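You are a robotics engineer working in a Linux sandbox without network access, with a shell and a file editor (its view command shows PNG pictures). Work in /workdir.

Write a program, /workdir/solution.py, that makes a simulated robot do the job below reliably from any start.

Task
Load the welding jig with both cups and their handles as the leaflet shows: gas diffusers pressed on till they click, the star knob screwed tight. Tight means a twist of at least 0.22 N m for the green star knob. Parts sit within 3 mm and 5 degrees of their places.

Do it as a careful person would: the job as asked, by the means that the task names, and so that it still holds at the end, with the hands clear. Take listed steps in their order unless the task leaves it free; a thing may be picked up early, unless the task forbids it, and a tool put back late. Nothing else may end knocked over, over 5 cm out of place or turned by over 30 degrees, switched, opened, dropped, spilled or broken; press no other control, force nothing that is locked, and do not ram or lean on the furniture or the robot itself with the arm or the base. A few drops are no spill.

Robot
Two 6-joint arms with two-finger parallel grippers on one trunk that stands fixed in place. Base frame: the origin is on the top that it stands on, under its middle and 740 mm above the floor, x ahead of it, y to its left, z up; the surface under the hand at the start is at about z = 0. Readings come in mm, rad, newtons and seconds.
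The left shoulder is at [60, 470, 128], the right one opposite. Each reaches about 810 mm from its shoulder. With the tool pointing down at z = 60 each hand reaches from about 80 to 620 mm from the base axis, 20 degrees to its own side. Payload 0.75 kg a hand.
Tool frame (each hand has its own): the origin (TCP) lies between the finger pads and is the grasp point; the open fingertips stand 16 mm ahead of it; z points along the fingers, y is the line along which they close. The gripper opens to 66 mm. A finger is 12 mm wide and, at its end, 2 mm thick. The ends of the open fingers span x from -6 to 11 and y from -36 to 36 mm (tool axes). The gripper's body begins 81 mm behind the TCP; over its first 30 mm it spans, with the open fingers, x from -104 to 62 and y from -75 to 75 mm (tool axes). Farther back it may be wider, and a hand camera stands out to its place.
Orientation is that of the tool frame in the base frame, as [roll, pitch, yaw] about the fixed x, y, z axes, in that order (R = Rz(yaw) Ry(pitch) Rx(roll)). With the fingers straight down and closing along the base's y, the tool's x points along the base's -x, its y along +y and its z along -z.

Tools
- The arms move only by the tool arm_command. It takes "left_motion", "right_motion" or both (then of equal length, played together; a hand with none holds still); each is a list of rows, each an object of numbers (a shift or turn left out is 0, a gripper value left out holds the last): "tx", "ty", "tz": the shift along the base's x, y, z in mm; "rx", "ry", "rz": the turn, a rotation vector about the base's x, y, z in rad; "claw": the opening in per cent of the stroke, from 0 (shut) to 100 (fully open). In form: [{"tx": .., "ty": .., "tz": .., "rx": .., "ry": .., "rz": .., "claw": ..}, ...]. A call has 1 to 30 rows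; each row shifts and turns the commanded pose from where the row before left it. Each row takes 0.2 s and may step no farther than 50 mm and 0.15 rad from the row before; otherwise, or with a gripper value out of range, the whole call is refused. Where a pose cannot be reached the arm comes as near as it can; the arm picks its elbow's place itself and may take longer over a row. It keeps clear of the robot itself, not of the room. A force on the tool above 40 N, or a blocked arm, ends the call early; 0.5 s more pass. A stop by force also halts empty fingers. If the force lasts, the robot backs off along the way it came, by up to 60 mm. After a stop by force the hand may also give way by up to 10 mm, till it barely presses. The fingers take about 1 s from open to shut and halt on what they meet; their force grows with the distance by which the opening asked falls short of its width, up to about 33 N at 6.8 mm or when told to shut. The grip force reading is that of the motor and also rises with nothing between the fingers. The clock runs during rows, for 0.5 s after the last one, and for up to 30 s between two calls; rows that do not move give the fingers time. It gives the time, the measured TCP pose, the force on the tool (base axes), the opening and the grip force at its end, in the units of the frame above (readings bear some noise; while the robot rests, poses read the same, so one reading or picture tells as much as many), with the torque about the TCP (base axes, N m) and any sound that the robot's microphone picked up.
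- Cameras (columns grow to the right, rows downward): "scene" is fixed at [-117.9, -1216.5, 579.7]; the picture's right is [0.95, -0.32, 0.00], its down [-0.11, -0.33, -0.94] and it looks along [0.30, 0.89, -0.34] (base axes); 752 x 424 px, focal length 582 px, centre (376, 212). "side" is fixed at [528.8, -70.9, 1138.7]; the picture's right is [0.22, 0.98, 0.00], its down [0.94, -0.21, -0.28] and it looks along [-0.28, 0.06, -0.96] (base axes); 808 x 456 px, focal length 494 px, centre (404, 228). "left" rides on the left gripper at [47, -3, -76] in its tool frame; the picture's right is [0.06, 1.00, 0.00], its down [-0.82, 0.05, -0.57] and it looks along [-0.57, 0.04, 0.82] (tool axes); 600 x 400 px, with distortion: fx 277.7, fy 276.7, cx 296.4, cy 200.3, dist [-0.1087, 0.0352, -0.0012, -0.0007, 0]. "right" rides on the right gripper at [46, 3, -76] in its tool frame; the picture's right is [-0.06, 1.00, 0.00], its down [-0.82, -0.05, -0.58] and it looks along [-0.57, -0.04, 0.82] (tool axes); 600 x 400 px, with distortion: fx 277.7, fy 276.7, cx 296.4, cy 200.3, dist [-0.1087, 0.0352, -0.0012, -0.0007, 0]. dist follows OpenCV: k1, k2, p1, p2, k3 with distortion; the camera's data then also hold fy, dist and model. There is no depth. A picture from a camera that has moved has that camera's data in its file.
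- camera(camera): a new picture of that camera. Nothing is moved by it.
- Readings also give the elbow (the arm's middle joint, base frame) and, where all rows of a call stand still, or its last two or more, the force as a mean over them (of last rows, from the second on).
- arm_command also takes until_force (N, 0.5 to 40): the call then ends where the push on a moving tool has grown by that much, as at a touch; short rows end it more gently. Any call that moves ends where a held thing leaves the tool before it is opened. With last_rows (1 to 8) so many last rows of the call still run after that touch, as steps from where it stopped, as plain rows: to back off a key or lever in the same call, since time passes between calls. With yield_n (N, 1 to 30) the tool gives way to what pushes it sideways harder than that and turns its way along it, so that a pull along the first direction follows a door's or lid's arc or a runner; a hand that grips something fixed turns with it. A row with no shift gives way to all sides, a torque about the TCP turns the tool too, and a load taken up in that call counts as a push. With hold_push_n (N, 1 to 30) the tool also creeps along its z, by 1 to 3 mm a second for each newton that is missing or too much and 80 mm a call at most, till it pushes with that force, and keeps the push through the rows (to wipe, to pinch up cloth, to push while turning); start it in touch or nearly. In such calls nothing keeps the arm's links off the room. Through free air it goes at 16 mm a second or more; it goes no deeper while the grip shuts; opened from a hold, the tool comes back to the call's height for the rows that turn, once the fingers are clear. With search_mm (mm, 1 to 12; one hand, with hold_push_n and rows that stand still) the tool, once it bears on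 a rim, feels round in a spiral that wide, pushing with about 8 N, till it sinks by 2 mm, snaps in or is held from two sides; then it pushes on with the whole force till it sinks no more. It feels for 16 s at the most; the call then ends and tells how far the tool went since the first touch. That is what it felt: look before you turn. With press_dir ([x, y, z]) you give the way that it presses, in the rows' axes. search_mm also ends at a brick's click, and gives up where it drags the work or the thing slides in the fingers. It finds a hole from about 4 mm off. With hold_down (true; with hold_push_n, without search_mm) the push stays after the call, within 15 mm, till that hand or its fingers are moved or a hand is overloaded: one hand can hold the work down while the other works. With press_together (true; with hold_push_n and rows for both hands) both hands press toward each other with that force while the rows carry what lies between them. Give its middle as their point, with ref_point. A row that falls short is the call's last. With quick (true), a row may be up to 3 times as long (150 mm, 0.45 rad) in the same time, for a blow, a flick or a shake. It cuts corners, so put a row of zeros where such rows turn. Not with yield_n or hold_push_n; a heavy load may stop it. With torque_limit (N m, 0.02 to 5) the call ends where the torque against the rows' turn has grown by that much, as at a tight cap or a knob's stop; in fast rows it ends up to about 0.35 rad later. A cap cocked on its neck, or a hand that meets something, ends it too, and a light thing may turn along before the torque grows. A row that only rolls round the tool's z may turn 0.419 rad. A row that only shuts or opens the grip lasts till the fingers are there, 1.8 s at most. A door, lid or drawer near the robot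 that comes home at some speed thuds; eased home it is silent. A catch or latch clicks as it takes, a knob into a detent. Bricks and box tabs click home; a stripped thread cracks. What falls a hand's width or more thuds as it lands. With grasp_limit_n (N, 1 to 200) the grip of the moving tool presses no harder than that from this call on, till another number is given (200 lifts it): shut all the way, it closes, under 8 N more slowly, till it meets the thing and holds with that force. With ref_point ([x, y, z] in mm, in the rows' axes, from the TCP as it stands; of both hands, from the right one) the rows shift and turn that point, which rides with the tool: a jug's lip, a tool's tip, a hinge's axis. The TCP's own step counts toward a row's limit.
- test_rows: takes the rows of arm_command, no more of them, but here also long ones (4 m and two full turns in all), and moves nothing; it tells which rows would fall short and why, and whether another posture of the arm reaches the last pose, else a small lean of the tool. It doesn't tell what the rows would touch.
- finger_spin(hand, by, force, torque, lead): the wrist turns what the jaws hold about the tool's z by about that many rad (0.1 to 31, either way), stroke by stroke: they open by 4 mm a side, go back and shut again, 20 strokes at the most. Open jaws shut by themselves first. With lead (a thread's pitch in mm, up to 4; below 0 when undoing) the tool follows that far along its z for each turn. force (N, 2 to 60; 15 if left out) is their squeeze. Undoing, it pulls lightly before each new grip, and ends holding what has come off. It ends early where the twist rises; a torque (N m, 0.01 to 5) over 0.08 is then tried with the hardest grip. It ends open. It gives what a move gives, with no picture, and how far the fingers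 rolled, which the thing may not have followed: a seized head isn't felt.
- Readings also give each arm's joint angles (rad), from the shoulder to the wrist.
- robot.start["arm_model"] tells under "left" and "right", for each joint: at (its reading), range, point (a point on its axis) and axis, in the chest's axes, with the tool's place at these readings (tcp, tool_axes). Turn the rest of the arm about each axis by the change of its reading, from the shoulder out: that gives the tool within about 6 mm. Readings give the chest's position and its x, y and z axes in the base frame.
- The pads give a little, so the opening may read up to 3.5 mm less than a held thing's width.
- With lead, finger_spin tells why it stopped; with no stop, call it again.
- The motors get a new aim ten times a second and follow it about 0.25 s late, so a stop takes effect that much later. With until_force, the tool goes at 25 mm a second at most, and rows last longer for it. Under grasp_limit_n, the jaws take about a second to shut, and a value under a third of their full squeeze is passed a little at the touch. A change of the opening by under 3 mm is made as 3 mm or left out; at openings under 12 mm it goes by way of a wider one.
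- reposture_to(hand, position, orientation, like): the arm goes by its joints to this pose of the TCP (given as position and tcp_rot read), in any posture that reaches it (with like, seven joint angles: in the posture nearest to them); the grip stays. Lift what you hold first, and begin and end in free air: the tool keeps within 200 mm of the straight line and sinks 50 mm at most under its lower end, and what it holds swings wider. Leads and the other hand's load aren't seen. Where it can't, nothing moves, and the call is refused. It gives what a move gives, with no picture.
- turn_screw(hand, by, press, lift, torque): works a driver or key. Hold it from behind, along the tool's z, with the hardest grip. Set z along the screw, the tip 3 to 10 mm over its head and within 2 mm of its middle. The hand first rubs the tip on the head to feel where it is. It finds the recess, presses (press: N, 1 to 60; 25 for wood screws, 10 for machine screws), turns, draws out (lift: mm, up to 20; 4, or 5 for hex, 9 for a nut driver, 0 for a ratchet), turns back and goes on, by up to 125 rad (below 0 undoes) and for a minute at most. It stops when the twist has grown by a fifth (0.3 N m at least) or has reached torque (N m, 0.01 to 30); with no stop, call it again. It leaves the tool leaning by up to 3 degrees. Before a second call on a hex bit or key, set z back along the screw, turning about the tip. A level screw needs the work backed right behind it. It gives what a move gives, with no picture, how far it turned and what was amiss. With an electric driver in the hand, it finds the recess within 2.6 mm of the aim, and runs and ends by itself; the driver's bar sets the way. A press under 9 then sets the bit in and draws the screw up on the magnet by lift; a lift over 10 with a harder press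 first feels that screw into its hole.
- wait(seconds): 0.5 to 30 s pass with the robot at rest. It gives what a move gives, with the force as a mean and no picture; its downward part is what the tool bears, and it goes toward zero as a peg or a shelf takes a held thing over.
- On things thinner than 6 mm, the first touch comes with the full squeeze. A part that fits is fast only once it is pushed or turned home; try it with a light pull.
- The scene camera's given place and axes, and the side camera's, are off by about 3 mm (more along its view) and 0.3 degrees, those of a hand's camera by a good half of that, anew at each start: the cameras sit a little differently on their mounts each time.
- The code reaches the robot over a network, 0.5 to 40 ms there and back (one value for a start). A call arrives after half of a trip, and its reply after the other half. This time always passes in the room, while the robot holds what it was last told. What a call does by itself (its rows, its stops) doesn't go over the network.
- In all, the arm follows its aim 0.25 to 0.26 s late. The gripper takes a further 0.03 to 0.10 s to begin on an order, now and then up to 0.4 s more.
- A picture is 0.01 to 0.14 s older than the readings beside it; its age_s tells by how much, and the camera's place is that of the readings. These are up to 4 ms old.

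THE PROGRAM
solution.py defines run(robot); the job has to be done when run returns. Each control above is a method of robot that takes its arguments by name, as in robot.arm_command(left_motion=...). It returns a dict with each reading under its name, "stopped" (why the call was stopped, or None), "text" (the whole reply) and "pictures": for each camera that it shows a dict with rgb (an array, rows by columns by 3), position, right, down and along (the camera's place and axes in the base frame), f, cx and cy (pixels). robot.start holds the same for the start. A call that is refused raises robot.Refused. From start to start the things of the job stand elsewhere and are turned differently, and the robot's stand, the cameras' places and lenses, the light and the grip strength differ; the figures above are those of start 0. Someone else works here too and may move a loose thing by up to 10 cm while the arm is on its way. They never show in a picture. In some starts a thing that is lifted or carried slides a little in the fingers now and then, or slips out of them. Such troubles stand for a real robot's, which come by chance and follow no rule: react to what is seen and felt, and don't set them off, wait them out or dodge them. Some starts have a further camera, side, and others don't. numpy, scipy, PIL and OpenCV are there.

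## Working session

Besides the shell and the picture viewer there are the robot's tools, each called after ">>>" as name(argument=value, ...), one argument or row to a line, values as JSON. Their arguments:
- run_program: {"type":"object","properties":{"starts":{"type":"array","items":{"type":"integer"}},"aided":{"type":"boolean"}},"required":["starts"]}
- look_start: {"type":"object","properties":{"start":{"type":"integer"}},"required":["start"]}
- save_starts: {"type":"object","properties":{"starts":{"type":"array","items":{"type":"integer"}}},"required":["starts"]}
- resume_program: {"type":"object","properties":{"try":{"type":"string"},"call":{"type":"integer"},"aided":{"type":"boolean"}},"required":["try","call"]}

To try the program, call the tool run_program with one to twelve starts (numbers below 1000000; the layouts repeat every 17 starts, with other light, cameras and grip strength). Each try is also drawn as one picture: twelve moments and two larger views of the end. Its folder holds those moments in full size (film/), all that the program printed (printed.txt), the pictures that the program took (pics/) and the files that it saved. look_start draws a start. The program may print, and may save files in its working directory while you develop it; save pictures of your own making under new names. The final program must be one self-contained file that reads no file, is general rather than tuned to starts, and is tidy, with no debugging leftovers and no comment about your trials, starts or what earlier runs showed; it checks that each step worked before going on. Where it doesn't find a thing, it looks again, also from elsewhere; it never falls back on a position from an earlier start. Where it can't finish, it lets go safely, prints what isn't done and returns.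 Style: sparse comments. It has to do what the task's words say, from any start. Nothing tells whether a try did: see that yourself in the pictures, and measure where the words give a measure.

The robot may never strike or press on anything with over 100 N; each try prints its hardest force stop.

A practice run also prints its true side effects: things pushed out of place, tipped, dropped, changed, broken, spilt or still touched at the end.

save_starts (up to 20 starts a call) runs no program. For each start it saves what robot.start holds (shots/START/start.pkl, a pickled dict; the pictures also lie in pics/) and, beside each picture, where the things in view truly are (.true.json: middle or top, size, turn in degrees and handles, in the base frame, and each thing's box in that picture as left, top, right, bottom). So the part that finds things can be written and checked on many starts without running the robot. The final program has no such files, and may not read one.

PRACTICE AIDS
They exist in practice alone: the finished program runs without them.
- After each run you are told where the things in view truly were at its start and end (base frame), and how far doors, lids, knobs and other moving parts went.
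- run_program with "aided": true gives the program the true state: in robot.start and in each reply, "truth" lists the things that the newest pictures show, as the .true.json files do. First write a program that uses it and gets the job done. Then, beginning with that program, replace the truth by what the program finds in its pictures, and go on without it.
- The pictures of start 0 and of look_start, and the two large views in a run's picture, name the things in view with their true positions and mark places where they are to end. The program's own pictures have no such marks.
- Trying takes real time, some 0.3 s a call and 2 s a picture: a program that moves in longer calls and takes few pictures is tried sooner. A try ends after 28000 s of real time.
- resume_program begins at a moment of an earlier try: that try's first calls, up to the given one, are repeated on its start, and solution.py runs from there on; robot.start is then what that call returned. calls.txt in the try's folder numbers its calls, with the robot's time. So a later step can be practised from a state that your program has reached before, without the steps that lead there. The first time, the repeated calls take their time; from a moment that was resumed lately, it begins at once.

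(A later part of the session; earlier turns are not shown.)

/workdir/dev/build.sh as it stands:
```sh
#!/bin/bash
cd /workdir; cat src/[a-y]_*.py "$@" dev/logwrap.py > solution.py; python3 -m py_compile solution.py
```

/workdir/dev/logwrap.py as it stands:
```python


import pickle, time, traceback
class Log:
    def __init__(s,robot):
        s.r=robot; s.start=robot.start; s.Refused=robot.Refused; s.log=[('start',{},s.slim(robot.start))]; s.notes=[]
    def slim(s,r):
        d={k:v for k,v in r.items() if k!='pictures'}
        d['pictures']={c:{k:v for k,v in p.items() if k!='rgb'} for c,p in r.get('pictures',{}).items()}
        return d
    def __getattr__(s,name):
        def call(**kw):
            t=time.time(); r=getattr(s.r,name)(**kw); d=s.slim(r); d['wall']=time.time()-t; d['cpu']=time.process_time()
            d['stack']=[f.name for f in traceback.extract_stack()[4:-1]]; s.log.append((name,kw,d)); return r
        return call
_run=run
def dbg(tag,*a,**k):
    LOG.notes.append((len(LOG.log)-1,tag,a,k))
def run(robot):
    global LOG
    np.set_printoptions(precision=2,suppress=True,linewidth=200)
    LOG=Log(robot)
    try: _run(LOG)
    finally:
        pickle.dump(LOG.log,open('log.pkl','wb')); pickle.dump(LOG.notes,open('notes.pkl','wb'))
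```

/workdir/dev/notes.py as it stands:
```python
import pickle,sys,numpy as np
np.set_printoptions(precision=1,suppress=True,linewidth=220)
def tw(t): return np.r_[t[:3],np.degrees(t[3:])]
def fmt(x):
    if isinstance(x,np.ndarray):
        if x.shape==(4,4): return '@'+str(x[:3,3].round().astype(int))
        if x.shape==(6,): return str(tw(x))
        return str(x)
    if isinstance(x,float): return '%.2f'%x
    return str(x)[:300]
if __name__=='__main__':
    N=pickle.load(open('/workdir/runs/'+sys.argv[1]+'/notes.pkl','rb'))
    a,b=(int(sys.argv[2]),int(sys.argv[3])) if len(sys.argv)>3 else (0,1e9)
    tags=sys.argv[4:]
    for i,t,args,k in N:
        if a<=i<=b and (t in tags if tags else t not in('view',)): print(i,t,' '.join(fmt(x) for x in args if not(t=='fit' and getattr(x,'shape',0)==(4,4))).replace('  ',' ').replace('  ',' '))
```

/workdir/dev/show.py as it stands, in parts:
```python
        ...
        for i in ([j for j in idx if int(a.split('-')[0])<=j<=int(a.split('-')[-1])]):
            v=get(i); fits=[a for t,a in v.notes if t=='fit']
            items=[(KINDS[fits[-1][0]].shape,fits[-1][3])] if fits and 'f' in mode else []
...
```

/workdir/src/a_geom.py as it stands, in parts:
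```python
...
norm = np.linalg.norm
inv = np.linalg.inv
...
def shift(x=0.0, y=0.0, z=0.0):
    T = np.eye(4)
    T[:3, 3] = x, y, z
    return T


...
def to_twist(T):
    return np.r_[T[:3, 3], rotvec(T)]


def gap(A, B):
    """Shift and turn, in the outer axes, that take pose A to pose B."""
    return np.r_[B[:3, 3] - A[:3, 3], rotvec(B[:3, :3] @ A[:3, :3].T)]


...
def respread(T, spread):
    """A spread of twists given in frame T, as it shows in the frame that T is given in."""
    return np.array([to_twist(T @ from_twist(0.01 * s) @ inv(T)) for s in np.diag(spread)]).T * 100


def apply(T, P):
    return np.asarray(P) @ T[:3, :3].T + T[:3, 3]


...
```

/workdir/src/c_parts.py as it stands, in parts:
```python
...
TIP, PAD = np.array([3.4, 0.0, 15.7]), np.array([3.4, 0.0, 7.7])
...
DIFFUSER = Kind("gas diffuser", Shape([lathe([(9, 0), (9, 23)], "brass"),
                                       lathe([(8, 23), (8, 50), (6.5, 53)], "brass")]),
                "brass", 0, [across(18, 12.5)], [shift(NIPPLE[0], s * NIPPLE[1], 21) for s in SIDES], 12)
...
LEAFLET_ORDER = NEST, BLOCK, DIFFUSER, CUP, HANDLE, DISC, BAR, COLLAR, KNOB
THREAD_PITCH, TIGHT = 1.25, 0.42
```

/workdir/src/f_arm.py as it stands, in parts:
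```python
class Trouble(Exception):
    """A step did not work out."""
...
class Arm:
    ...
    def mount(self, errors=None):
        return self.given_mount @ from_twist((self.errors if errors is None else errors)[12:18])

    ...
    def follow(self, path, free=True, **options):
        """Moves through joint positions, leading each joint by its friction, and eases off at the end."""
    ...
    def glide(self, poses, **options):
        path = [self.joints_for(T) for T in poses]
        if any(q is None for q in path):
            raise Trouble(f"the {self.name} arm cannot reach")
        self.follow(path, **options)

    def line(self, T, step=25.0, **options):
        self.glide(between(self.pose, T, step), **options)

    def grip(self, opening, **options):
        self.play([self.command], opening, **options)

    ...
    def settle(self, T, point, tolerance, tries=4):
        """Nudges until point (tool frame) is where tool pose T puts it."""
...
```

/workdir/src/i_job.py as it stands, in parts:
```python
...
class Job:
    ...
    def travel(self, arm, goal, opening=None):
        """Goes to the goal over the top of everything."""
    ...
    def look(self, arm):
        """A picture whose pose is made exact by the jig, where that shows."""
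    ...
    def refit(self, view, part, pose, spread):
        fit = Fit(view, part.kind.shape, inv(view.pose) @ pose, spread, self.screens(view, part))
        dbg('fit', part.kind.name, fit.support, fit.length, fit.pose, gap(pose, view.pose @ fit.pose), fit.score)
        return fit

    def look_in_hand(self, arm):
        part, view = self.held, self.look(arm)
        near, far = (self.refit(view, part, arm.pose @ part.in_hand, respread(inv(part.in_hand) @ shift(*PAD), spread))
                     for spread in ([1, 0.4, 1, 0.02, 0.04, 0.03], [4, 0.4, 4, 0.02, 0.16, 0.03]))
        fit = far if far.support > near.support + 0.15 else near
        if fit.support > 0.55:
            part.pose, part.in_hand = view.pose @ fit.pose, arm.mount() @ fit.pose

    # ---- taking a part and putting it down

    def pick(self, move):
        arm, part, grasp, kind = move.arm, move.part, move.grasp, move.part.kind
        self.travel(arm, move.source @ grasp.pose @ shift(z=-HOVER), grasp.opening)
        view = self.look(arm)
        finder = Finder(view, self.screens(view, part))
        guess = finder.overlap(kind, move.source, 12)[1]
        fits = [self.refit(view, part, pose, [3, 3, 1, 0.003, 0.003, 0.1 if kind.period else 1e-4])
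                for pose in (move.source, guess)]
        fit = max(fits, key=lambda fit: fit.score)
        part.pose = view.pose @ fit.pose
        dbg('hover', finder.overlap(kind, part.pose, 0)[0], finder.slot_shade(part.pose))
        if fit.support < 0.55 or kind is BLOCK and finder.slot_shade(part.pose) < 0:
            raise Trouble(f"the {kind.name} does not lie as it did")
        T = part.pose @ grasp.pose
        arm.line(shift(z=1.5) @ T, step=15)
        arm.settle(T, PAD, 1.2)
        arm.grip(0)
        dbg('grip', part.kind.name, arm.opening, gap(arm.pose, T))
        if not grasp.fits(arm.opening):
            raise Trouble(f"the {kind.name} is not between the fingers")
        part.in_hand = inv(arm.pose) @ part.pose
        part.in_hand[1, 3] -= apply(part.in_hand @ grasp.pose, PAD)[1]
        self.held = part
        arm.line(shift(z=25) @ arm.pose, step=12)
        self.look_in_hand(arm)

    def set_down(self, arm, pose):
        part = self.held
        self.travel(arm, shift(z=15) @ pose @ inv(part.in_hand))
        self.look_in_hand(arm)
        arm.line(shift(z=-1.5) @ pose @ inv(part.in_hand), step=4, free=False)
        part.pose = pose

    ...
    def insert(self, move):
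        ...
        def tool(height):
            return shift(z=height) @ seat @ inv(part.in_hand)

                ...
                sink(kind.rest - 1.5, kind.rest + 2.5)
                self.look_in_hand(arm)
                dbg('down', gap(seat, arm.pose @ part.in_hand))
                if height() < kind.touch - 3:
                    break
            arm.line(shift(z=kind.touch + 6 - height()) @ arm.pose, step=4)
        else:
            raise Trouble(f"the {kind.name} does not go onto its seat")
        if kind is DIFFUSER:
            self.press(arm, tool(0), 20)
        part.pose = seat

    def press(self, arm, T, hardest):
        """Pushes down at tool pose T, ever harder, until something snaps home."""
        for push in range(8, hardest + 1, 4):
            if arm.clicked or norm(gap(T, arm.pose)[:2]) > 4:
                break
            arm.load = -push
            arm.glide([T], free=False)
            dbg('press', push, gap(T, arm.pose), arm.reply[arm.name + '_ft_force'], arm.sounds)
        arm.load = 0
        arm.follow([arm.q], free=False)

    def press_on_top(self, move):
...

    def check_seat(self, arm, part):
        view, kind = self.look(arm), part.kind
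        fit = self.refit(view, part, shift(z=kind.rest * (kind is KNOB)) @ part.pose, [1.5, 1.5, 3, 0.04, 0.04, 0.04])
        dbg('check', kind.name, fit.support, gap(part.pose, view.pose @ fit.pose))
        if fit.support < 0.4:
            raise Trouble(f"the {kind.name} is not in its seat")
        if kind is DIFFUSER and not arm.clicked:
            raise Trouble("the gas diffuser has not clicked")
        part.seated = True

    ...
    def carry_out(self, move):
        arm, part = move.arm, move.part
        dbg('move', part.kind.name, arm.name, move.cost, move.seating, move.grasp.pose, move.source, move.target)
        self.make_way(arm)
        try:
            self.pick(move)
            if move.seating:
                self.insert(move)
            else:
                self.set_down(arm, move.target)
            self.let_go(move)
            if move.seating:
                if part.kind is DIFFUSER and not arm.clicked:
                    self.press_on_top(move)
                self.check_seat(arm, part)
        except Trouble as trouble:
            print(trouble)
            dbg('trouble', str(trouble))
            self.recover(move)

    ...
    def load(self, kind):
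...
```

View /workdir/pics/s.png

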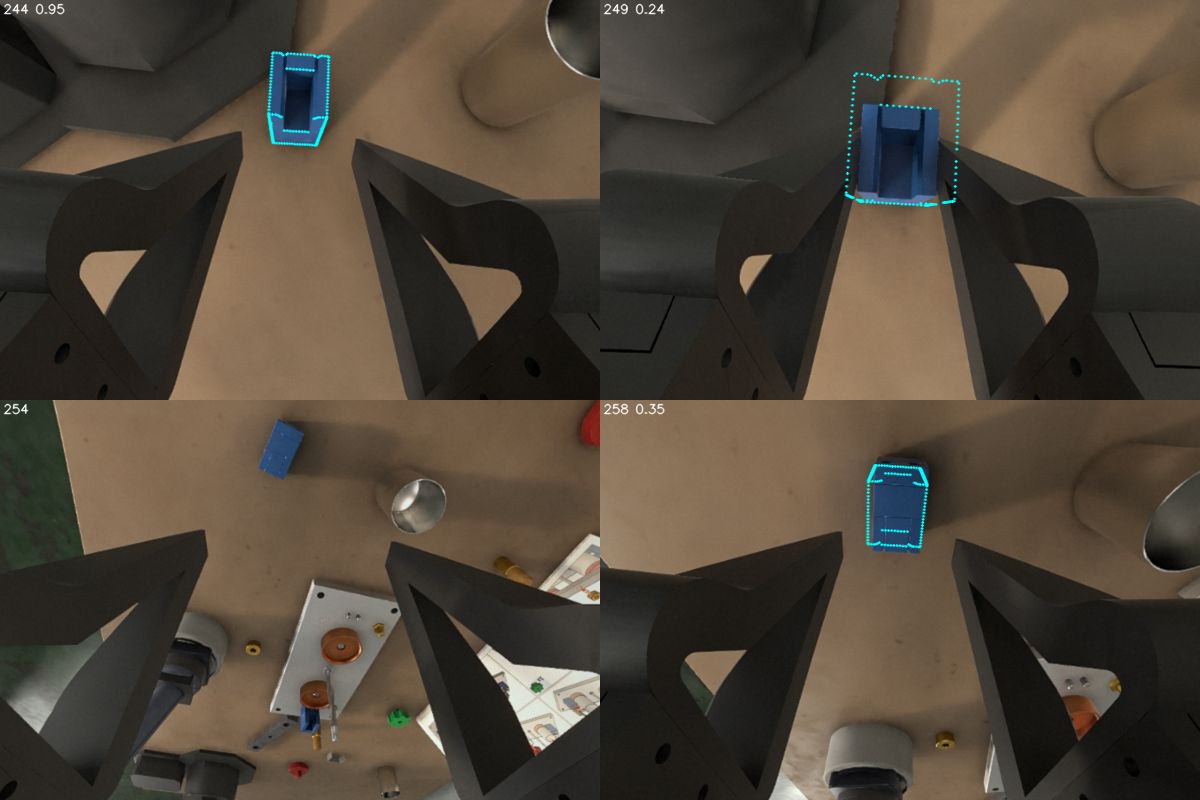

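```bash
cd /workdir && python3 - <<'E'
p='src/i_job.py'; s=open(p).read()
a=s.index('    def look_in_hand'); b=s.index('    # ---- taking a part')
s=s[:a]+'''    def look_in_hand(self, arm):
        """Measures how the part sits in the fingers; tells whether it was found there."""
        part, view, best = self.held, self.look(arm), None
        firm, loose = [1, 0.4, 1, 0.02, 0.04, 0.03], [3, 0.4, 3, 0.02, 0.16, 0.03]
        for slide, spread in [(0, firm)] + [(slide, loose) for slide in range(0, 31, 5)]:
            pose = shift(z=-slide) @ arm.pose @ part.in_hand
            fit = self.refit(view, part, pose, respread(inv(pose) @ arm.pose @ shift(*PAD), spread))
            merit = fit.support + 0.15 * (spread is firm)
            if best is None or merit > best[0]:
                best = merit, fit
            if best[0] > 0.9:
                break
        fit = best[1]
        dbg('inhand', part.kind.name, fit.support, gap(part.in_hand, arm.mount() @ fit.pose), arm.opening)
        if fit.support > 0.5:
            part.pose, part.in_hand = view.pose @ fit.pose, arm.mount() @ fit.pose
        return fit.support > 0.5

    def check_hold(self, move):
        found = self.look_in_hand(move.arm)
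        slip = to_twist(shift(*-PAD) @ move.part.in_hand @ move.grasp.pose @ shift(*PAD))
        if not found or norm(slip[:3]) > 7 or norm(slip[3:]) > 0.2:
            raise Trouble(f"the {move.part.kind.name} has slid in the fingers")

'''+s[b:]
s=s.replace('''        arm.line(shift(z=25) @ arm.pose, step=12)
        self.look_in_hand(arm)
''','''        arm.line(shift(z=25) @ arm.pose, step=12)
        self.check_hold(move)
''')
s=s.replace('''        part = self.held
        self.travel(arm, shift(z=15) @ pose @ inv(part.in_hand))
        self.look_in_hand(arm)
''','''        part = self.held
        if norm(gap(pose, arm.pose @ part.in_hand)[:2]) > 15:
            self.travel(arm, shift(z=15) @ pose @ inv(part.in_hand))
            self.look_in_hand(arm)
''')
s=s.replace('''        self.look_in_hand(arm)
        arm.line(aside @ tool(kind.touch + 5), step=8)
        arm.sounds = ""
        for _ in range(3):
            self.look_in_hand(arm)
''','''        self.check_hold(move)
        arm.sounds = ""
        arm.line(aside @ tool(kind.touch + 5), step=8)
        for _ in range(3):
            self.check_hold(move)
''')
s=s.replace('''        if kind is DIFFUSER:
            self.press(arm, tool(0), 20)
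        part.pose = seat
''','''        part.pose = seat
        if kind is DIFFUSER:
            self.press_home(move)
''')
a=s.index('    def press(self'); b=s.index('    def check_seat')
s=s[:a]+'''    def press_home(self, move):
        """Grips the diffuser above its shoulder and pushes, ever harder, until it snaps."""
        arm = move.arm
        T = shift(z=SHOULDER - apply(move.grasp.pose, TIP)[2]) @ move.target @ move.grasp.pose
        arm.grip(move.grasp.width + 6)
        self.held = None
        arm.line(shift(z=3) @ T, step=8)
        arm.settle(shift(z=2) @ T, PAD, 1.0)
        arm.grip(0)
        for push in range(8, 33, 4):
            if arm.clicked:
                break
            arm.load = -push
            arm.glide([shift(z=gap(T, arm.pose)[2]) @ T], free=False)
            dbg('press', push, gap(T, arm.pose), arm.reply[arm.name + '_ft_force'], arm.opening, arm.sounds)
        arm.load = 0
        arm.follow([arm.q], free=False)

'''+s[b:]
s=s.replace('''                if part.kind is DIFFUSER and not arm.clicked:
                    self.press_on_top(move)
''','')
open(p,'w').write(s)
p='src/c_parts.py'; s=open(p).read()
s=s.replace('THREAD_PITCH, TIGHT = 1.25, 0.42','SHOULDER, THREAD_PITCH, TIGHT = 23.0, 1.25, 0.42')
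open(p,'w').write(s)
E
dev/build.sh
```

```text
(no output)
```

>>> run_program(
  starts=[34,35,36,37,38,39],
)

```text
start 34: the program ran to its end; ended at 687 s after 416 calls; force stops 0; side effects: none; picture: runs/019_start34/film.png
truly, at the start (base frame, mm): copper nest middle [162.0, 162.0, 9.0], turned 32.0 degrees; blue handle block middle [462.0, 143.0, 23.0], turned 159.0 degrees; small steel cup middle [285.0, 236.0, 31.0], turned 16.0 degrees; small cup handle middle [392.0, 301.0, 6.0], turned 47.0 degrees; red pressure disc middle [478.0, 313.0, 16.0], turned -73.0 degrees; copper nest middle [361.0, -269.0, 9.0], turned 174.0 degrees; blue handle block middle [357.0, -357.0, 23.0], turned -50.0 degrees; small steel cup middle [288.0, -368.0, 31.0], turned 104.0 degrees; small cup handle middle [462.0, -286.0, 6.0], turned -111.0 degrees; red pressure disc middle [497.0, -354.0, 16.0], turned 99.0 degrees; grey clamp bar middle [447.0, 11.0, 6.0], turned -135.0 degrees; brass collar middle [265.0, 147.0, 6.0], turned -109.0 degrees; gas diffuser middle [215.0, 385.0, 27.0], turned -49.0 degrees; gas diffuser middle [169.0, -290.0, 27.0], turned -10.0 degrees; green star knob middle [439.0, -176.0, 12.0], turned 177.0 degrees; leaflet middle [653.0, -69.0, 133.0], turned -88.0 degrees
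truly, at the end (base frame, mm): copper nest middle [310.0, 10.0, 25.0], turned 137.0 degrees; blue handle block middle [310.0, 55.0, 39.0], turned 90.0 degrees; small steel cup middle [310.0, 10.0, 57.0], turned -29.0 degrees; small cup handle middle [392.0, 301.0, 6.0], turned 47.0 degrees; red pressure disc middle [478.0, 313.0, 16.0], turned -73.0 degrees; copper nest middle [310.0, -110.0, 25.0], turned 99.0 degrees; blue handle block middle [310.0, -155.0, 39.0], turned -90.0 degrees; small steel cup middle [310.0, -109.0, 57.0], turned 164.0 degrees; small cup handle middle [342.0, -333.0, 6.0], turned -115.0 degrees; red pressure disc middle [497.0, -354.0, 16.0], turned 99.0 degrees; grey clamp bar middle [447.0, 11.0, 6.0], turned -135.0 degrees; brass collar middle [265.0, 147.0, 6.0], turned -109.0 degrees; gas diffuser middle [353.0, 50.0, 48.0], turned -19.0 degrees; gas diffuser middle [353.0, -150.0, 48.0], turned -86.0 degrees; green star knob middle [439.0, -176.0, 12.0], turned 177.0 degrees
the cup handle does not lie as it did
the cup handle does not lie as it did
the cup handle has slid in the fingers
the cup handle does not lie as it did
the cup handle does not lie as it did
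the cup handle does not lie as it did
the cup handle has slid in the fingers
the cup handle has slid in the fingers
the cup handle is not between the fingers
the cup handle has slid in the fingers
the cup handle has slid in the fingers
the cup handle does not lie as it did
found no way to seat the cup handle

start 35: the program ran to its end; ended at 380 s after 230 calls; force stops 0; side effects: none; picture: runs/019_start35/film.png
truly, at the start (base frame, mm): copper nest middle [459.0, -107.0, 9.0], turned 170.0 degrees; blue handle block middle [466.0, 53.0, 23.0], turned 176.0 degrees; small steel cup middle [440.0, 259.0, 31.0], turned 15.0 degrees; small cup handle middle [326.0, 258.0, 6.0], turned 52.0 degrees; red pressure disc middle [356.0, 177.0, 16.0], turned 76.0 degrees; copper nest middle [494.0, -577.0, 9.0], turned -57.0 degrees; blue handle block middle [432.0, -183.0, 23.0], turned 11.0 degrees; small steel cup middle [568.0, -371.0, 31.0], turned 14.0 degrees; small cup handle middle [409.0, -328.0, 6.0], turned -123.0 degrees; red pressure disc middle [495.0, -453.0, 16.0], turned -77.0 degrees; grey clamp bar middle [186.0, -318.0, 6.0], turned -144.0 degrees; brass collar middle [265.0, 215.0, 6.0], turned -30.0 degrees; gas diffuser middle [280.0, 93.0, 27.0], turned 0.0 degrees; gas diffuser middle [411.0, -473.0, 27.0], turned 173.0 degrees; green star knob middle [231.0, -426.0, 12.0], turned 100.0 degrees; leaflet middle [638.0, -90.0, 133.0], turned -97.0 degrees
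truly, at the end (base frame, mm): copper nest middle [310.0, -160.0, 25.0], turned -10.0 degrees; blue handle block middle [489.0, -19.0, 23.0], turned 177.0 degrees; small steel cup middle [440.0, 259.0, 31.0], turned 15.0 degrees; small cup handle middle [326.0, 258.0, 6.0], turned 52.0 degrees; red pressure disc middle [356.0, 177.0, 16.0], turned 76.0 degrees; copper nest middle [310.0, -40.0, 25.0], turned 6.0 degrees; blue handle block middle [310.0, 6.0, 39.0], turned 90.0 degrees; small steel cup middle [568.0, -371.0, 31.0], turned 14.0 degrees; small cup handle middle [409.0, -328.0, 6.0], turned -123.0 degrees; red pressure disc middle [495.0, -453.0, 16.0], turned -77.0 degrees; grey clamp bar middle [186.0, -318.0, 6.0], turned -144.0 degrees; brass collar middle [265.0, 215.0, 6.0], turned -30.0 degrees; gas diffuser middle [280.0, 93.0, 27.0], turned 0.0 degrees; gas diffuser middle [411.0, -473.0, 27.0], turned 173.0 degrees; green star knob middle [231.0, -426.0, 12.0], turned 100.0 degrees
the copper nest does not lie as it did
the copper nest does not lie as it did
the copper nest does not lie as it did
the copper nest does not lie as it did
the blue handle block does not lie as it did
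the blue handle block does not lie as it did
the blue handle block does not lie as it did
the blue handle block does not lie as it did
the blue handle block does not lie as it did
the blue handle block does not lie as it did
the blue handle block does not lie as it did
the blue handle block does not lie as it did
the blue handle block does not lie as it did
the blue handle block does not lie as it did
the blue handle block does not lie as it did
found no way to seat the blue handle block

start 36: the program ran to its end; ended at 525 s after 406 calls; force stops 0; side effects: none; picture: runs/019_start36/film.png
truly, at the start (base frame, mm): copper nest middle [57.0, 179.0, 9.0], turned 48.0 degrees; blue handle block middle [84.0, 336.0, 23.0], turned 50.0 degrees; small steel cup middle [204.0, 275.0, 31.0], turned -83.0 degrees; small cup handle middle [306.0, 184.0, 6.0], turned 52.0 degrees; red pressure disc middle [373.0, 395.0, 16.0], turned -9.0 degrees; copper nest middle [29.0, -327.0, 9.0], turned 87.0 degrees; blue handle block middle [401.0, 12.0, 23.0], turned -25.0 degrees; small steel cup middle [493.0, -370.0, 31.0], turned -87.0 degrees; small cup handle middle [337.0, -318.0, 6.0], turned -99.0 degrees; red pressure disc middle [264.0, -391.0, 16.0], turned -27.0 degrees; grey clamp bar middle [165.0, -244.0, 6.0], turned -112.0 degrees; brass collar middle [90.0, 7.0, 6.0], turned -107.0 degrees; gas diffuser middle [376.0, 230.0, 27.0], turned 136.0 degrees; gas diffuser middle [250.0, -194.0, 27.0], turned -76.0 degrees; green star knob middle [393.0, -110.0, 12.0], turned 101.0 degrees; leaflet middle [549.0, 81.0, 133.0], turned -93.0 degrees
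truly, at the end (base frame, mm): copper nest middle [210.0, 60.0, 25.0], turned -176.0 degrees; blue handle block middle [210.0, 105.0, 39.0], turned 90.0 degrees; small steel cup middle [210.0, 60.0, 57.0], turned -128.0 degrees; small cup handle middle [306.0, 184.0, 6.0], turned 52.0 degrees; red pressure disc middle [373.0, 395.0, 16.0], turned -9.0 degrees; copper nest middle [210.0, -60.0, 25.0], turned -63.0 degrees; blue handle block middle [210.0, -106.0, 39.0], turned -90.0 degrees; small steel cup middle [497.0, -272.0, 25.0], turned -3.0 degrees; small cup handle middle [337.0, -318.0, 6.0], turned -99.0 degrees; red pressure disc middle [264.0, -391.0, 16.0], turned -27.0 degrees; grey clamp bar middle [165.0, -244.0, 6.0], turned -112.0 degrees; brass collar middle [90.0, 7.0, 6.0], turned -107.0 degrees; gas diffuser middle [253.0, 100.0, 48.0], turned -163.0 degrees; gas diffuser middle [253.0, -100.0, 48.0], turned -152.0 degrees; green star knob middle [393.0, -110.0, 12.0], turned 101.0 degrees; espresso mug middle [565.0, 573.0, 31.0], turned 110.0 degrees
the left arm stopped: stopped in row 6 (left hand): the held thing left the tool; the commanded pose is now the measured one
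the right arm stopped: stopped in row 6 (right hand): the held thing left the tool; the commanded pose is now the measured one
found no way to seat the steel cup

start 37: the program ran to its end; ended at 691 s after 416 calls; force stops 0; side effects: none; picture: runs/019_start37/film.png
truly, at the start (base frame, mm): copper nest middle [487.0, 350.0, 9.0], turned 32.0 degrees; blue handle block middle [385.0, 162.0, 23.0], turned -170.0 degrees; small steel cup middle [407.0, 505.0, 31.0], turned 118.0 degrees; small cup handle middle [300.0, 195.0, 6.0], turned 91.0 degrees; red pressure disc middle [210.0, 246.0, 16.0], turned 68.0 degrees; copper nest middle [377.0, 43.0, 9.0], turned 74.0 degrees; blue handle block middle [321.0, -193.0, 23.0], turned 142.0 degrees; small steel cup middle [266.0, -271.0, 31.0], turned 168.0 degrees; small cup handle middle [364.0, -318.0, 6.0], turned -80.0 degrees; red pressure disc middle [257.0, -399.0, 16.0], turned -100.0 degrees; grey clamp bar middle [113.0, 223.0, 6.0], turned 63.0 degrees; brass collar middle [369.0, 366.0, 6.0], turned -97.0 degrees; gas diffuser middle [451.0, 95.0, 27.0], turned 95.0 degrees; gas diffuser middle [424.0, -223.0, 27.0], turned -46.0 degrees; green star knob middle [495.0, -336.0, 12.0], turned 46.0 degrees; leaflet middle [619.0, -19.0, 133.0], turned -81.0 degrees
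truly, at the end (base frame, mm): copper nest middle [260.0, 60.0, 25.0], turned 92.0 degrees; blue handle block middle [260.0, 106.0, 39.0], turned 90.0 degrees; small steel cup middle [260.0, 61.0, 57.0], turned 33.0 degrees; small cup handle middle [300.0, 195.0, 6.0], turned 91.0 degrees; red pressure disc middle [210.0, 246.0, 16.0], turned 68.0 degrees; copper nest middle [260.0, -60.0, 25.0], turned 120.0 degrees; blue handle block middle [260.0, -105.0, 39.0], turned -90.0 degrees; small steel cup middle [262.0, -268.0, 31.0], turned 169.0 degrees; small cup handle middle [364.0, -318.0, 6.0], turned -80.0 degrees; red pressure disc middle [257.0, -399.0, 16.0], turned -100.0 degrees; grey clamp bar middle [113.0, 223.0, 6.0], turned 63.0 degrees; brass collar middle [369.0, 366.0, 6.0], turned -97.0 degrees; gas diffuser middle [303.0, 100.0, 48.0], turned -28.0 degrees; gas diffuser middle [303.0, -100.0, 48.0], turned -91.0 degrees; green star knob middle [495.0, -336.0, 12.0], turned 46.0 degrees; espresso mug middle [615.0, 573.0, 31.0], turned 110.0 degrees
the steel cup has slid in the fingers
the steel cup has slid in the fingers
the steel cup has slid in the fingers
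the steel cup has slid in the fingers
the steel cup has slid in the fingers
the steel cup has slid in the fingers
the steel cup has slid in the fingers
the steel cup has slid in the fingers
the steel cup has slid in the fingers
the steel cup has slid in the fingers
the steel cup has slid in the fingers
found no way to seat the steel cup

start 38: the program ran to its end; ended at 785 s after 496 calls; force stops 0; side effects: none; picture: runs/019_start38/film.png
truly, at the start (base frame, mm): copper nest middle [202.0, 460.0, 9.0], turned -9.0 degrees; blue handle block middle [431.0, -71.0, 23.0], turned -46.0 degrees; small steel cup middle [287.0, 284.0, 31.0], turned -149.0 degrees; small cup handle middle [305.0, 360.0, 6.0], turned 115.0 degrees; red pressure disc middle [466.0, 166.0, 16.0], turned 4.0 degrees; copper nest middle [261.0, -222.0, 9.0], turned 78.0 degrees; blue handle block middle [267.0, -364.0, 23.0], turned -1.0 degrees; small steel cup middle [122.0, -175.0, 31.0], turned 49.0 degrees; small cup handle middle [342.0, -169.0, 6.0], turned -103.0 degrees; red pressure disc middle [412.0, -158.0, 16.0], turned -82.0 degrees; grey clamp bar middle [405.0, 50.0, 6.0], turned -88.0 degrees; brass collar middle [438.0, 227.0, 6.0], turned -148.0 degrees; gas diffuser middle [112.0, 194.0, 27.0], turned -149.0 degrees; gas diffuser middle [185.0, -186.0, 27.0], turned 93.0 degrees; green star knob middle [91.0, -278.0, 12.0], turned -149.0 degrees; espresso mug middle [623.0, 407.0, 31.0], turned -75.0 degrees
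truly, at the end (base frame, mm): copper nest middle [260.0, -10.0, 25.0], turned -144.0 degrees; blue handle block middle [260.0, 155.0, 39.0], turned 90.0 degrees; small steel cup middle [260.0, 109.0, 57.0], turned 166.0 degrees; small cup handle middle [260.0, 149.0, 60.0], turned 88.0 degrees; red pressure disc middle [466.0, 166.0, 16.0], turned 4.0 degrees; copper nest middle [260.0, 110.0, 25.0], turned 109.0 degrees; blue handle block middle [260.0, -56.0, 39.0], turned -90.0 degrees; small steel cup middle [260.0, -10.0, 57.0], turned 64.0 degrees; small cup handle middle [330.0, -142.0, 6.0], turned -76.0 degrees; red pressure disc middle [412.0, -158.0, 16.0], turned -82.0 degrees; grey clamp bar middle [405.0, 50.0, 6.0], turned -88.0 degrees; brass collar middle [438.0, 227.0, 6.0], turned -148.0 degrees; gas diffuser middle [303.0, 150.0, 48.0], turned -59.0 degrees; gas diffuser middle [303.0, -50.0, 48.0], turned 62.0 degrees; green star knob middle [91.0, -278.0, 12.0], turned -149.0 degrees; espresso mug middle [623.0, 407.0, 31.0], turned -75.0 degrees
the steel cup has slid in the fingers
the steel cup has slid in the fingers
the cup handle has slid in the fingers
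the cup handle has slid in the fingers
the cup handle has slid in the fingers
the cup handle has slid in the fingers
the cup handle has slid in the fingers
the cup handle has slid in the fingers
the cup handle has slid in the fingers
the cup handle has slid in the fingers
the cup handle has slid in the fingers
the cup handle has slid in the fingers
the cup handle has slid in the fingers
found no way to seat the cup handle

start 39: the program ran to its end; ended at 719 s after 448 calls; force stops 0; side effects: none; picture: runs/019_start39/film.png
truly, at the start (base frame, mm): copper nest middle [478.0, 283.0, 9.0], turned -141.0 degrees; blue handle block middle [411.0, -188.0, 23.0], turned 24.0 degrees; small steel cup middle [287.0, 222.0, 31.0], turned 171.0 degrees; small cup handle middle [295.0, 145.0, 6.0], turned 96.0 degrees; red pressure disc middle [81.0, 101.0, 16.0], turned 10.0 degrees; copper nest middle [342.0, -483.0, 9.0], turned -148.0 degrees; blue handle block middle [443.0, -100.0, 23.0], turned 147.0 degrees; small steel cup middle [317.0, -312.0, 31.0], turned -178.0 degrees; small cup handle middle [412.0, -402.0, 6.0], turned -92.0 degrees; red pressure disc middle [518.0, -472.0, 16.0], turned -46.0 degrees; grey clamp bar middle [384.0, -55.0, 6.0], turned -85.0 degrees; brass collar middle [261.0, 347.0, 6.0], turned 132.0 degrees; gas diffuser middle [363.0, 74.0, 27.0], turned 172.0 degrees; gas diffuser middle [419.0, -316.0, 27.0], turned -45.0 degrees; green star knob middle [418.0, 105.0, 12.0], turned -113.0 degrees; leaflet middle [617.0, -62.0, 133.0], turned -81.0 degrees
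truly, at the end (base frame, mm): copper nest middle [260.0, -160.0, 25.0], turned 24.0 degrees; blue handle block middle [260.0, 6.0, 39.0], turned 90.0 degrees; small steel cup middle [260.0, -39.0, 57.0], turned 125.0 degrees; small cup handle middle [291.0, 142.0, 6.0], turned 77.0 degrees; red pressure disc middle [81.0, 101.0, 16.0], turned 10.0 degrees; copper nest middle [260.0, -40.0, 25.0], turned -103.0 degrees; blue handle block middle [260.0, -205.0, 39.0], turned -90.0 degrees; small steel cup middle [260.0, -160.0, 57.0], turned -123.0 degrees; small cup handle middle [451.0, -398.0, 6.0], turned -81.0 degrees; red pressure disc middle [518.0, -472.0, 16.0], turned -46.0 degrees; grey clamp bar middle [384.0, -55.0, 6.0], turned -85.0 degrees; brass collar middle [261.0, 347.0, 6.0], turned 132.0 degrees; gas diffuser middle [303.0, 0.0, 48.0], turned -129.0 degrees; gas diffuser middle [303.0, -200.0, 48.0], turned -91.0 degrees; green star knob middle [418.0, 105.0, 12.0], turned -113.0 degrees; espresso mug middle [615.0, 473.0, 31.0], turned 110.0 degrees
the blue handle block does not lie as it did
the steel cup has slid in the fingers
the steel cup has slid in the fingers
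the cup handle has slid in the fingers
the cup handle has slid in the fingers
the cup handle has slid in the fingers
the cup handle has slid in the fingers
the cup handle has slid in the fingers
the cup handle has slid in the fingers
the left arm stopped: stopped in row 5 (left hand): the held thing left the tool; the commanded pose is now the measured one
the cup handle has slid in the fingers
the cup handle has slid in the fingers
the cup handle has slid in the fingers
the cup handle has slid in the fingers
the cup handle has slid in the fingers
found no way to seat the cup handle
```

```bash
cd /workdir/dev && cat > stats.py <<'E'
import sys,glob,pickle,collections,numpy as np
from notes import fmt
runs=sorted(r for a in sys.argv[1:] for r in glob.glob('/workdir/runs/'+a+'*'))
S=collections.defaultdict(list)
for r in runs:
    N=pickle.load(open(r+'/notes.pkl','rb')); n=r.split('start')[-1]
    for k,(i,t,a,_) in enumerate(N):
        if t=='hover':
            f=max([x[2] for x in N[max(k-30,0):k] if x[0]==i and x[1]=='fit'],key=lambda a:a[1]); S['hover',f[0]].append((f[1],n,i))
        if t in('inhand','check'): S[t,a[0]].append((a[1],n,i))
for k in sorted(S):
    v=sorted(S[k]); print(k[0],k[1].split()[-1],len(v),'med %.2f'%v[len(v)//2][0],' '.join('%.2f(%s:%d)'%x for x in v[:5]))
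E
python3 stats.py 019; for s in 34 36 37 38 39; do python3 notes.py 019_start$s 0 1000 press | grep snap; done
```

```text
check block 11 med 0.97 0.92(39:126) 0.94(37:139) 0.95(38:191) 0.95(37:119) 0.96(36:217)
check nest 12 med 1.00 1.00(34:73) 1.00(34:94) 1.00(35:104) 1.00(35:125) 1.00(36:148)
check handle 1 med 0.56 0.56(38:335)
check diffuser 10 med 0.92 0.79(37:167) 0.81(37:193) 0.84(34:169) 0.85(39:176) 0.89(34:203)
check cup 8 med 0.64 0.44(34:226) 0.59(39:256) 0.61(37:227) 0.64(36:404) 0.64(39:277)
hover block 25 med 0.95 0.00(35:152) 0.83(39:128) 0.91(36:199) 0.91(37:102) 0.92(35:160)
hover nest 19 med 0.99 0.49(35:71) 0.50(35:57) 0.51(35:78) 0.54(35:64) 0.94(35:85)
hover handle 36 med 0.71 0.52(34:289) 0.53(34:407) 0.53(34:248) 0.53(34:255) 0.55(34:296)
hover diffuser 10 med 0.83 0.66(39:153) 0.75(37:142) 0.80(34:144) 0.80(37:170) 0.82(39:179)
hover cup 24 med 0.85 0.74(37:285) 0.78(37:361) 0.79(37:306) 0.80(37:325) 0.81(37:379)
inhand block 48 med 0.84 0.68(37:110) 0.73(39:142) 0.75(34:104) 0.76(37:116) 0.79(38:159)
inhand nest 52 med 0.99 0.91(39:83) 0.94(38:109) 0.96(39:85) 0.96(34:64) 0.97(34:82)
inhand handle 54 med 0.79 0.43(39:303) 0.52(39:301) 0.62(34:266) 0.63(38:343) 0.63(34:368)
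inhand diffuser 40 med 0.80 0.55(39:166) 0.58(39:162) 0.61(39:160) 0.65(34:158) 0.66(37:149)
inhand cup 79 med 0.55 0.42(37:202) 0.42(37:313) 0.45(37:237) 0.47(37:387) 0.47(37:351)
165 press 16 [ 0.1 0.4 0.7 0.1 -0.2 -0. ] [2.3, 2.8, 13.9] 16.80 snap
199 press 16 [ 0.1 -0.1 -0.3 0.2 0.2 -0. ] [-0.3, -0.9, 13.3] 16.80 snap
303 press 12 [-0.6 0.4 -0.7 -0.1 0.2 0.1] [-1.3, -1.9, 6.5] 16.80 snap
332 press 20 [-0.1 -0.1 -3.4 0.2 -0.1 0.1] [-1.3, 0.8, 12.1] 16.80 snap
163 press 16 [ 0.1 0.1 -0.4 -0.3 0.2 -0. ] [1.0, 0.5, 14.7] 16.80 snap
189 press 16 [0.6 0.2 0.6 0.2 0.3 0. ] [1.1, -0.4, 15.4] 16.80 snap
213 press 12 [ 0.5 -0. 0.7 0.1 -0. 0. ] [-2.4, 2.3, 11.5] 16.70 snap
240 press 12 [-0.1 0.2 1.3 0.1 0.1 -0.2] [1.0, 0.7, 9.3] 16.70 snap
172 press 12 [ 0.9 -0.1 0.1 -0. 0. -0.2] [-1.7, -0.4, 8.6] 16.80 snap
199 press 12 [ 0.1 -0.2 0.9 -0. 0.1 0.3] [-0.7, 1.5, 10.8] 16.80 snap
```

```bash
cd /workdir/dev && export OMP_NUM_THREADS=1 && python3 notes.py 019_start35 55 58 | cut -c1-200;  python3 notes.py 019_start35 150 168 | cut -c1-200; python3 show.py hc 019_start35 57 160 167 019_start34 248 266 019_start37 200 202 237 019_start39 301 303 019_start38 335 343
```

```text
55 jig right 0.00 0.00 [-0. -0. 0. 0. -0. -0.]
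55 survey 
55 seen copper nest 1.60 @[149 -8 0]
55 seen copper nest 1.36 @[ 185 -478 0]
55 seen blue handle block 1.87 @[122 -82 0]
55 seen blue handle block 1.30 @[157 153 0]
55 seen blue handle block 0.37 @[ 86 735 0]
55 seen gas diffuser 1.51 @[-30 193 0]
55 seen gas diffuser 0.88 @[ 101 -373 0]
55 seen steel cup 1.29 @[130 359 0]
55 seen steel cup 0.92 @[360 370 0]
55 seen steel cup 0.63 @[ 260 -271 0]
55 seen steel cup 0.63 @[400 460 0]
55 seen steel cup 0.52 @[360 561 0]
55 seen cup handle 1.22 @[ 101 -229 0]
55 seen cup handle 0.98 @[ 17 357 0]
55 seen cup handle 0.38 @[367 608 0]
55 seen cup handle 0.31 @[192 431 0]
55 seen cup handle 0.30 @[452 344 0]
55 seen cup handle 0.30 @[200 357 0]
55 seen cup handle 0.30 @[439 567 0]
55 seen red pressure disc 2.23 @[ 46 277 0]
55 seen red pressure disc 1.32 @[ 185 -353 0]
55 seen grey clamp bar 1.18 @[-125 -218 0]
55 seen grey clamp bar 0.50 @[ 274 -781 0]
55 seen brass collar 1.33 @[-45 315 0]
55 seen brass collar 0.64 @[-30 187 0]
55 seen brass collar 0.36 @[ 102 -374 0]
55 seen green star knob 1.25 @[ -79 -327 0]
55 move copper nest right 0.84 True @[-5 0 19] @[ 185 -478 0] @[ 0 60 16]
57 jig right 0.00 0.00 [-0. 0. -0. -0. -0. 0.]
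57 fit copper nest 0.48 346.53 [ 0.3 -0.1 0.4 -0. 0. 0. ] 16.51
57 fit copper nest 0.50 346.85 [-0.9 -0.2 0.5 -0. 0. 0. ] 16.63
57 hover 0.9131972 0.11057873
57 trouble the copper nest does not lie as it did
152 jig left 1.00 160.58 [-0.4 -0.5 -0.2 0. -0. 0.1]
152 fit blue handle block 0.00 312.70 [ 0. -0. -0. 0. 0. 0.] 0.00
152 fit blue handle block 0.00 345.50 [ 0. 0. -0. -0. 0. -0.] 0.00
152 hover 0.0 -0.042390168
152 trouble the blue handle block does not lie as it did
157 jig left 0.99 228.88 [ 0. -0.1 0. 0. 0. 0. ]
157 seen blue handle block 0.86 @[180 81 0]
157 move blue handle block right 4.35 True @[ 5 0 24] @[180 81 0] @[ 0 -105 16]
160 jig right 0.00 0.00 [ 0. -0. 0. 0. -0. -0.]
160 fit blue handle block 0.92 408.36 [-1.1 0.4 0.9 0. 0. 0.4] 33.35
160 fit blue handle block 0.92 408.36 [-1.1 0.4 0.9 0. 0. 0.4] 33.35
160 hover 0.9067359 -0.59548604
160 trouble the blue handle block does not lie as it did
165 jig right 0.95 306.36 [-0.1 0. 0. -0. 0. 0.1]
165 seen blue handle block 0.82 @[180 81 0]
165 move blue handle block right 4.30 True @[ 5 0 24] @[180 81 0] @[ 0 -105 16]
167 jig right 0.00 0.00 [-0. 0. -0. -0. 0. 0.]
167 fit blue handle block 0.95 406.60 [-1.6 0.1 0.9 -0. 0. -1. ] 36.67
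167 fit blue handle block 0.95 406.74 [-0.8 0.1 0.9 -0. 0. -1. ] 36.95
167 hover 0.9036202 -0.6054811
167 trouble the blue handle block does not lie as it did
```

View /workdir/pics/s.png

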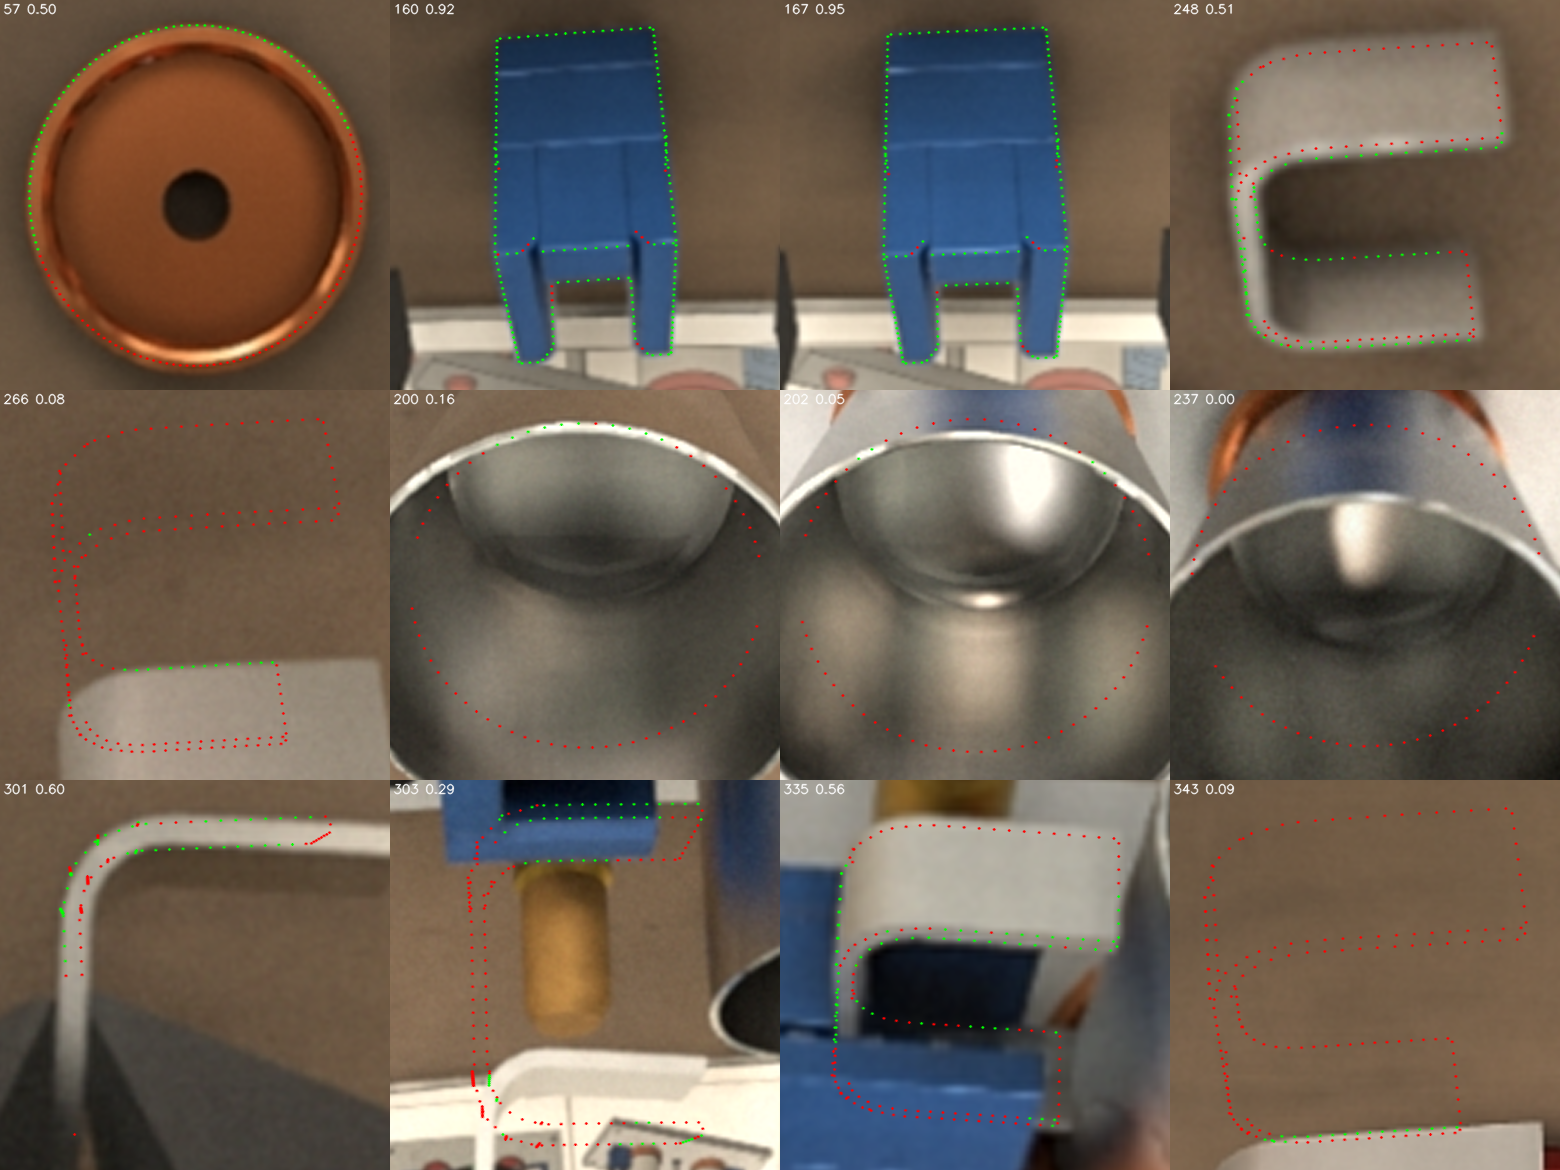

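```bash
cd /workdir/dev && export OMP_NUM_THREADS=1 && sed -i "s/fits=\[a for t,a in v.notes if t=='fit'\]/fits=sorted([a for t,a in v.notes if t=='fit'],key=lambda a:a[1])/" show.py && python3 notes.py 019_start38 300 372 move hover grip inhand over sink down check trouble| cut -c1-200; python3 notes.py 019_start39 290 320 move hover grip inhand over sink down check trouble| cut -c1-200; python3 show.py fs 019_start38 308-323 339-343 019_start39 297-303 019_start37 202 237
```

```text
300 hover 0.867193 -0.31581765
303 grip steel cup 48.40 [ 0.1 0.4 0.1 0.1 -0.1 0.2]
305 inhand steel cup 0.72 [-1. 0.2 0.2 -0. -0.9 0. ] 48.40
307 inhand steel cup 0.56 [-0.4 0. 0.3 -0.2 -0.3 -0. ] 48.40
309 inhand steel cup 0.55 [-0.2 0.1 -0. -0.1 -0.2 -0. ] 48.40
310 over [ 0.2 -0.2 9.9 0.1 -0.1 -0. ]
311 sink 2.50 [ 0. -0.8 2.8 -0.1 0.1 0.1]
312 sink -1.50 [-0.4 -1. -0.1 -0.3 -0.1 -0. ]
313 inhand steel cup 0.55 [-0.2 -0. -0. 0. -0.3 0. ] 48.40
313 down [-0.2 -1.1 -0.2 -0.5 -0.1 -0. ]
316 check steel cup 0.69 [-0.2 0.1 -0.1 -0.3 -0.4 0. ]
316 move cup handle left 1.92 True @[12 -5 20] @[ 47 310 0] @[ 6 99 70]
318 hover 0.5091841 0.00
321 grip cup handle 0.80 [-0.2 -0.4 -0.1 0.1 -0. -0. ]
323 inhand cup handle 0.76 [ 2.2 0. -0.9 -0.1 3. 0. ] 0.80
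325 inhand cup handle 0.74 [ 0.3 -0.1 0. 0.1 0.6 -0. ] 0.80
327 inhand cup handle 0.82 [ 0.2 0. -0.1 0. 0.4 -0. ] 0.80
328 over [-0.1 -0.1 23. 0.1 0. 0.2]
329 sink 15.00 [ 1.1 -1.1 15.5 -0.1 0.2 0.2]
330 sink 8.50 [ 1.1 -1. 9.4 -0. 0.1 -0.1]
331 inhand cup handle 0.81 [-0. -0. -0. 0.1 -0.1 0.1] 0.80
331 down [ 1.1 -0.9 9.6 0.1 0.2 -0.1]
335 check cup handle 0.56 [-0.5 0.5 0.1 -0.4 -0.4 -0.1]
335 move cup handle right 6.11 True @[12 -6 19] @[ 82 -220 0] @[ -6 -99 70]
338 hover 0.8970854 0.00
341 grip cup handle 2.50 [-0.6 0.1 0.7 -0.3 0.1 0.2]
343 inhand cup handle 0.63 [ 4.2 -0.3 -2.7 -0.3 7.7 -0.4] 2.20
345 inhand cup handle 0.64 [ 0.2 -0. -0. -0.1 -0.1 0.2] 2.20
347 inhand cup handle 0.87 [-22.4 0.4 19. -0.1 -7.2 0.7] 2.10
347 trouble the cup handle has slid in the fingers
349 inhand cup handle 1.00 [-2.9 0.2 0.3 -0.2 -6.3 0.4] 2.00
355 move cup handle right 5.55 True @[12 10 16] @[ 61 -213 0] @[ 6 -99 70]
357 hover 0.54912615 0.015635053
360 grip cup handle 1.70 [-0.3 1.2 -0.4 0.1 -0. -0.1]
362 inhand cup handle 0.96 [ 1.3 -0.1 1.3 -0.9 16.7 1.4] 1.70
362 trouble the cup handle has slid in the fingers
368 move cup handle right 5.20 True @[12 10 15] @[ 63 -212 0] @[ 6 -99 70]
370 hover 0.5219125 0.080181494
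294 move cup handle right 3.89 True @[12 10 16] @[ 155 -303 0] @[ 6 -99 70]
296 hover 0.5757592 -0.1936976
299 grip cup handle 2.00 [-0.5 0.1 0.5 -0. 0.2 -0.2]
301 inhand cup handle 0.52 [-1.2 0.1 -0.3 -0.3 -0.7 1.3] 2.00
303 inhand cup handle 0.43 [ 0.1 -0.1 0. -0. -0.3 0.3] 2.00
303 trouble the cup handle has slid in the fingers
305 inhand cup handle 0.76 [-3.6 -0. 21. -0.5 13.5 0.4] 2.00
311 move cup handle right 4.41 True @[12 10 16] @[ 161 -300 0] @[ 6 -99 70]
313 hover 0.5853026 0.015351352
316 grip cup handle 1.20 [ 0.1 -0.3 0.9 0.1 -0.2 0. ]
318 inhand cup handle 0.89 [ 0.2 -0.3 0.2 -0.5 14.2 0.9] 1.20
318 trouble the cup handle has slid in the fingers
```

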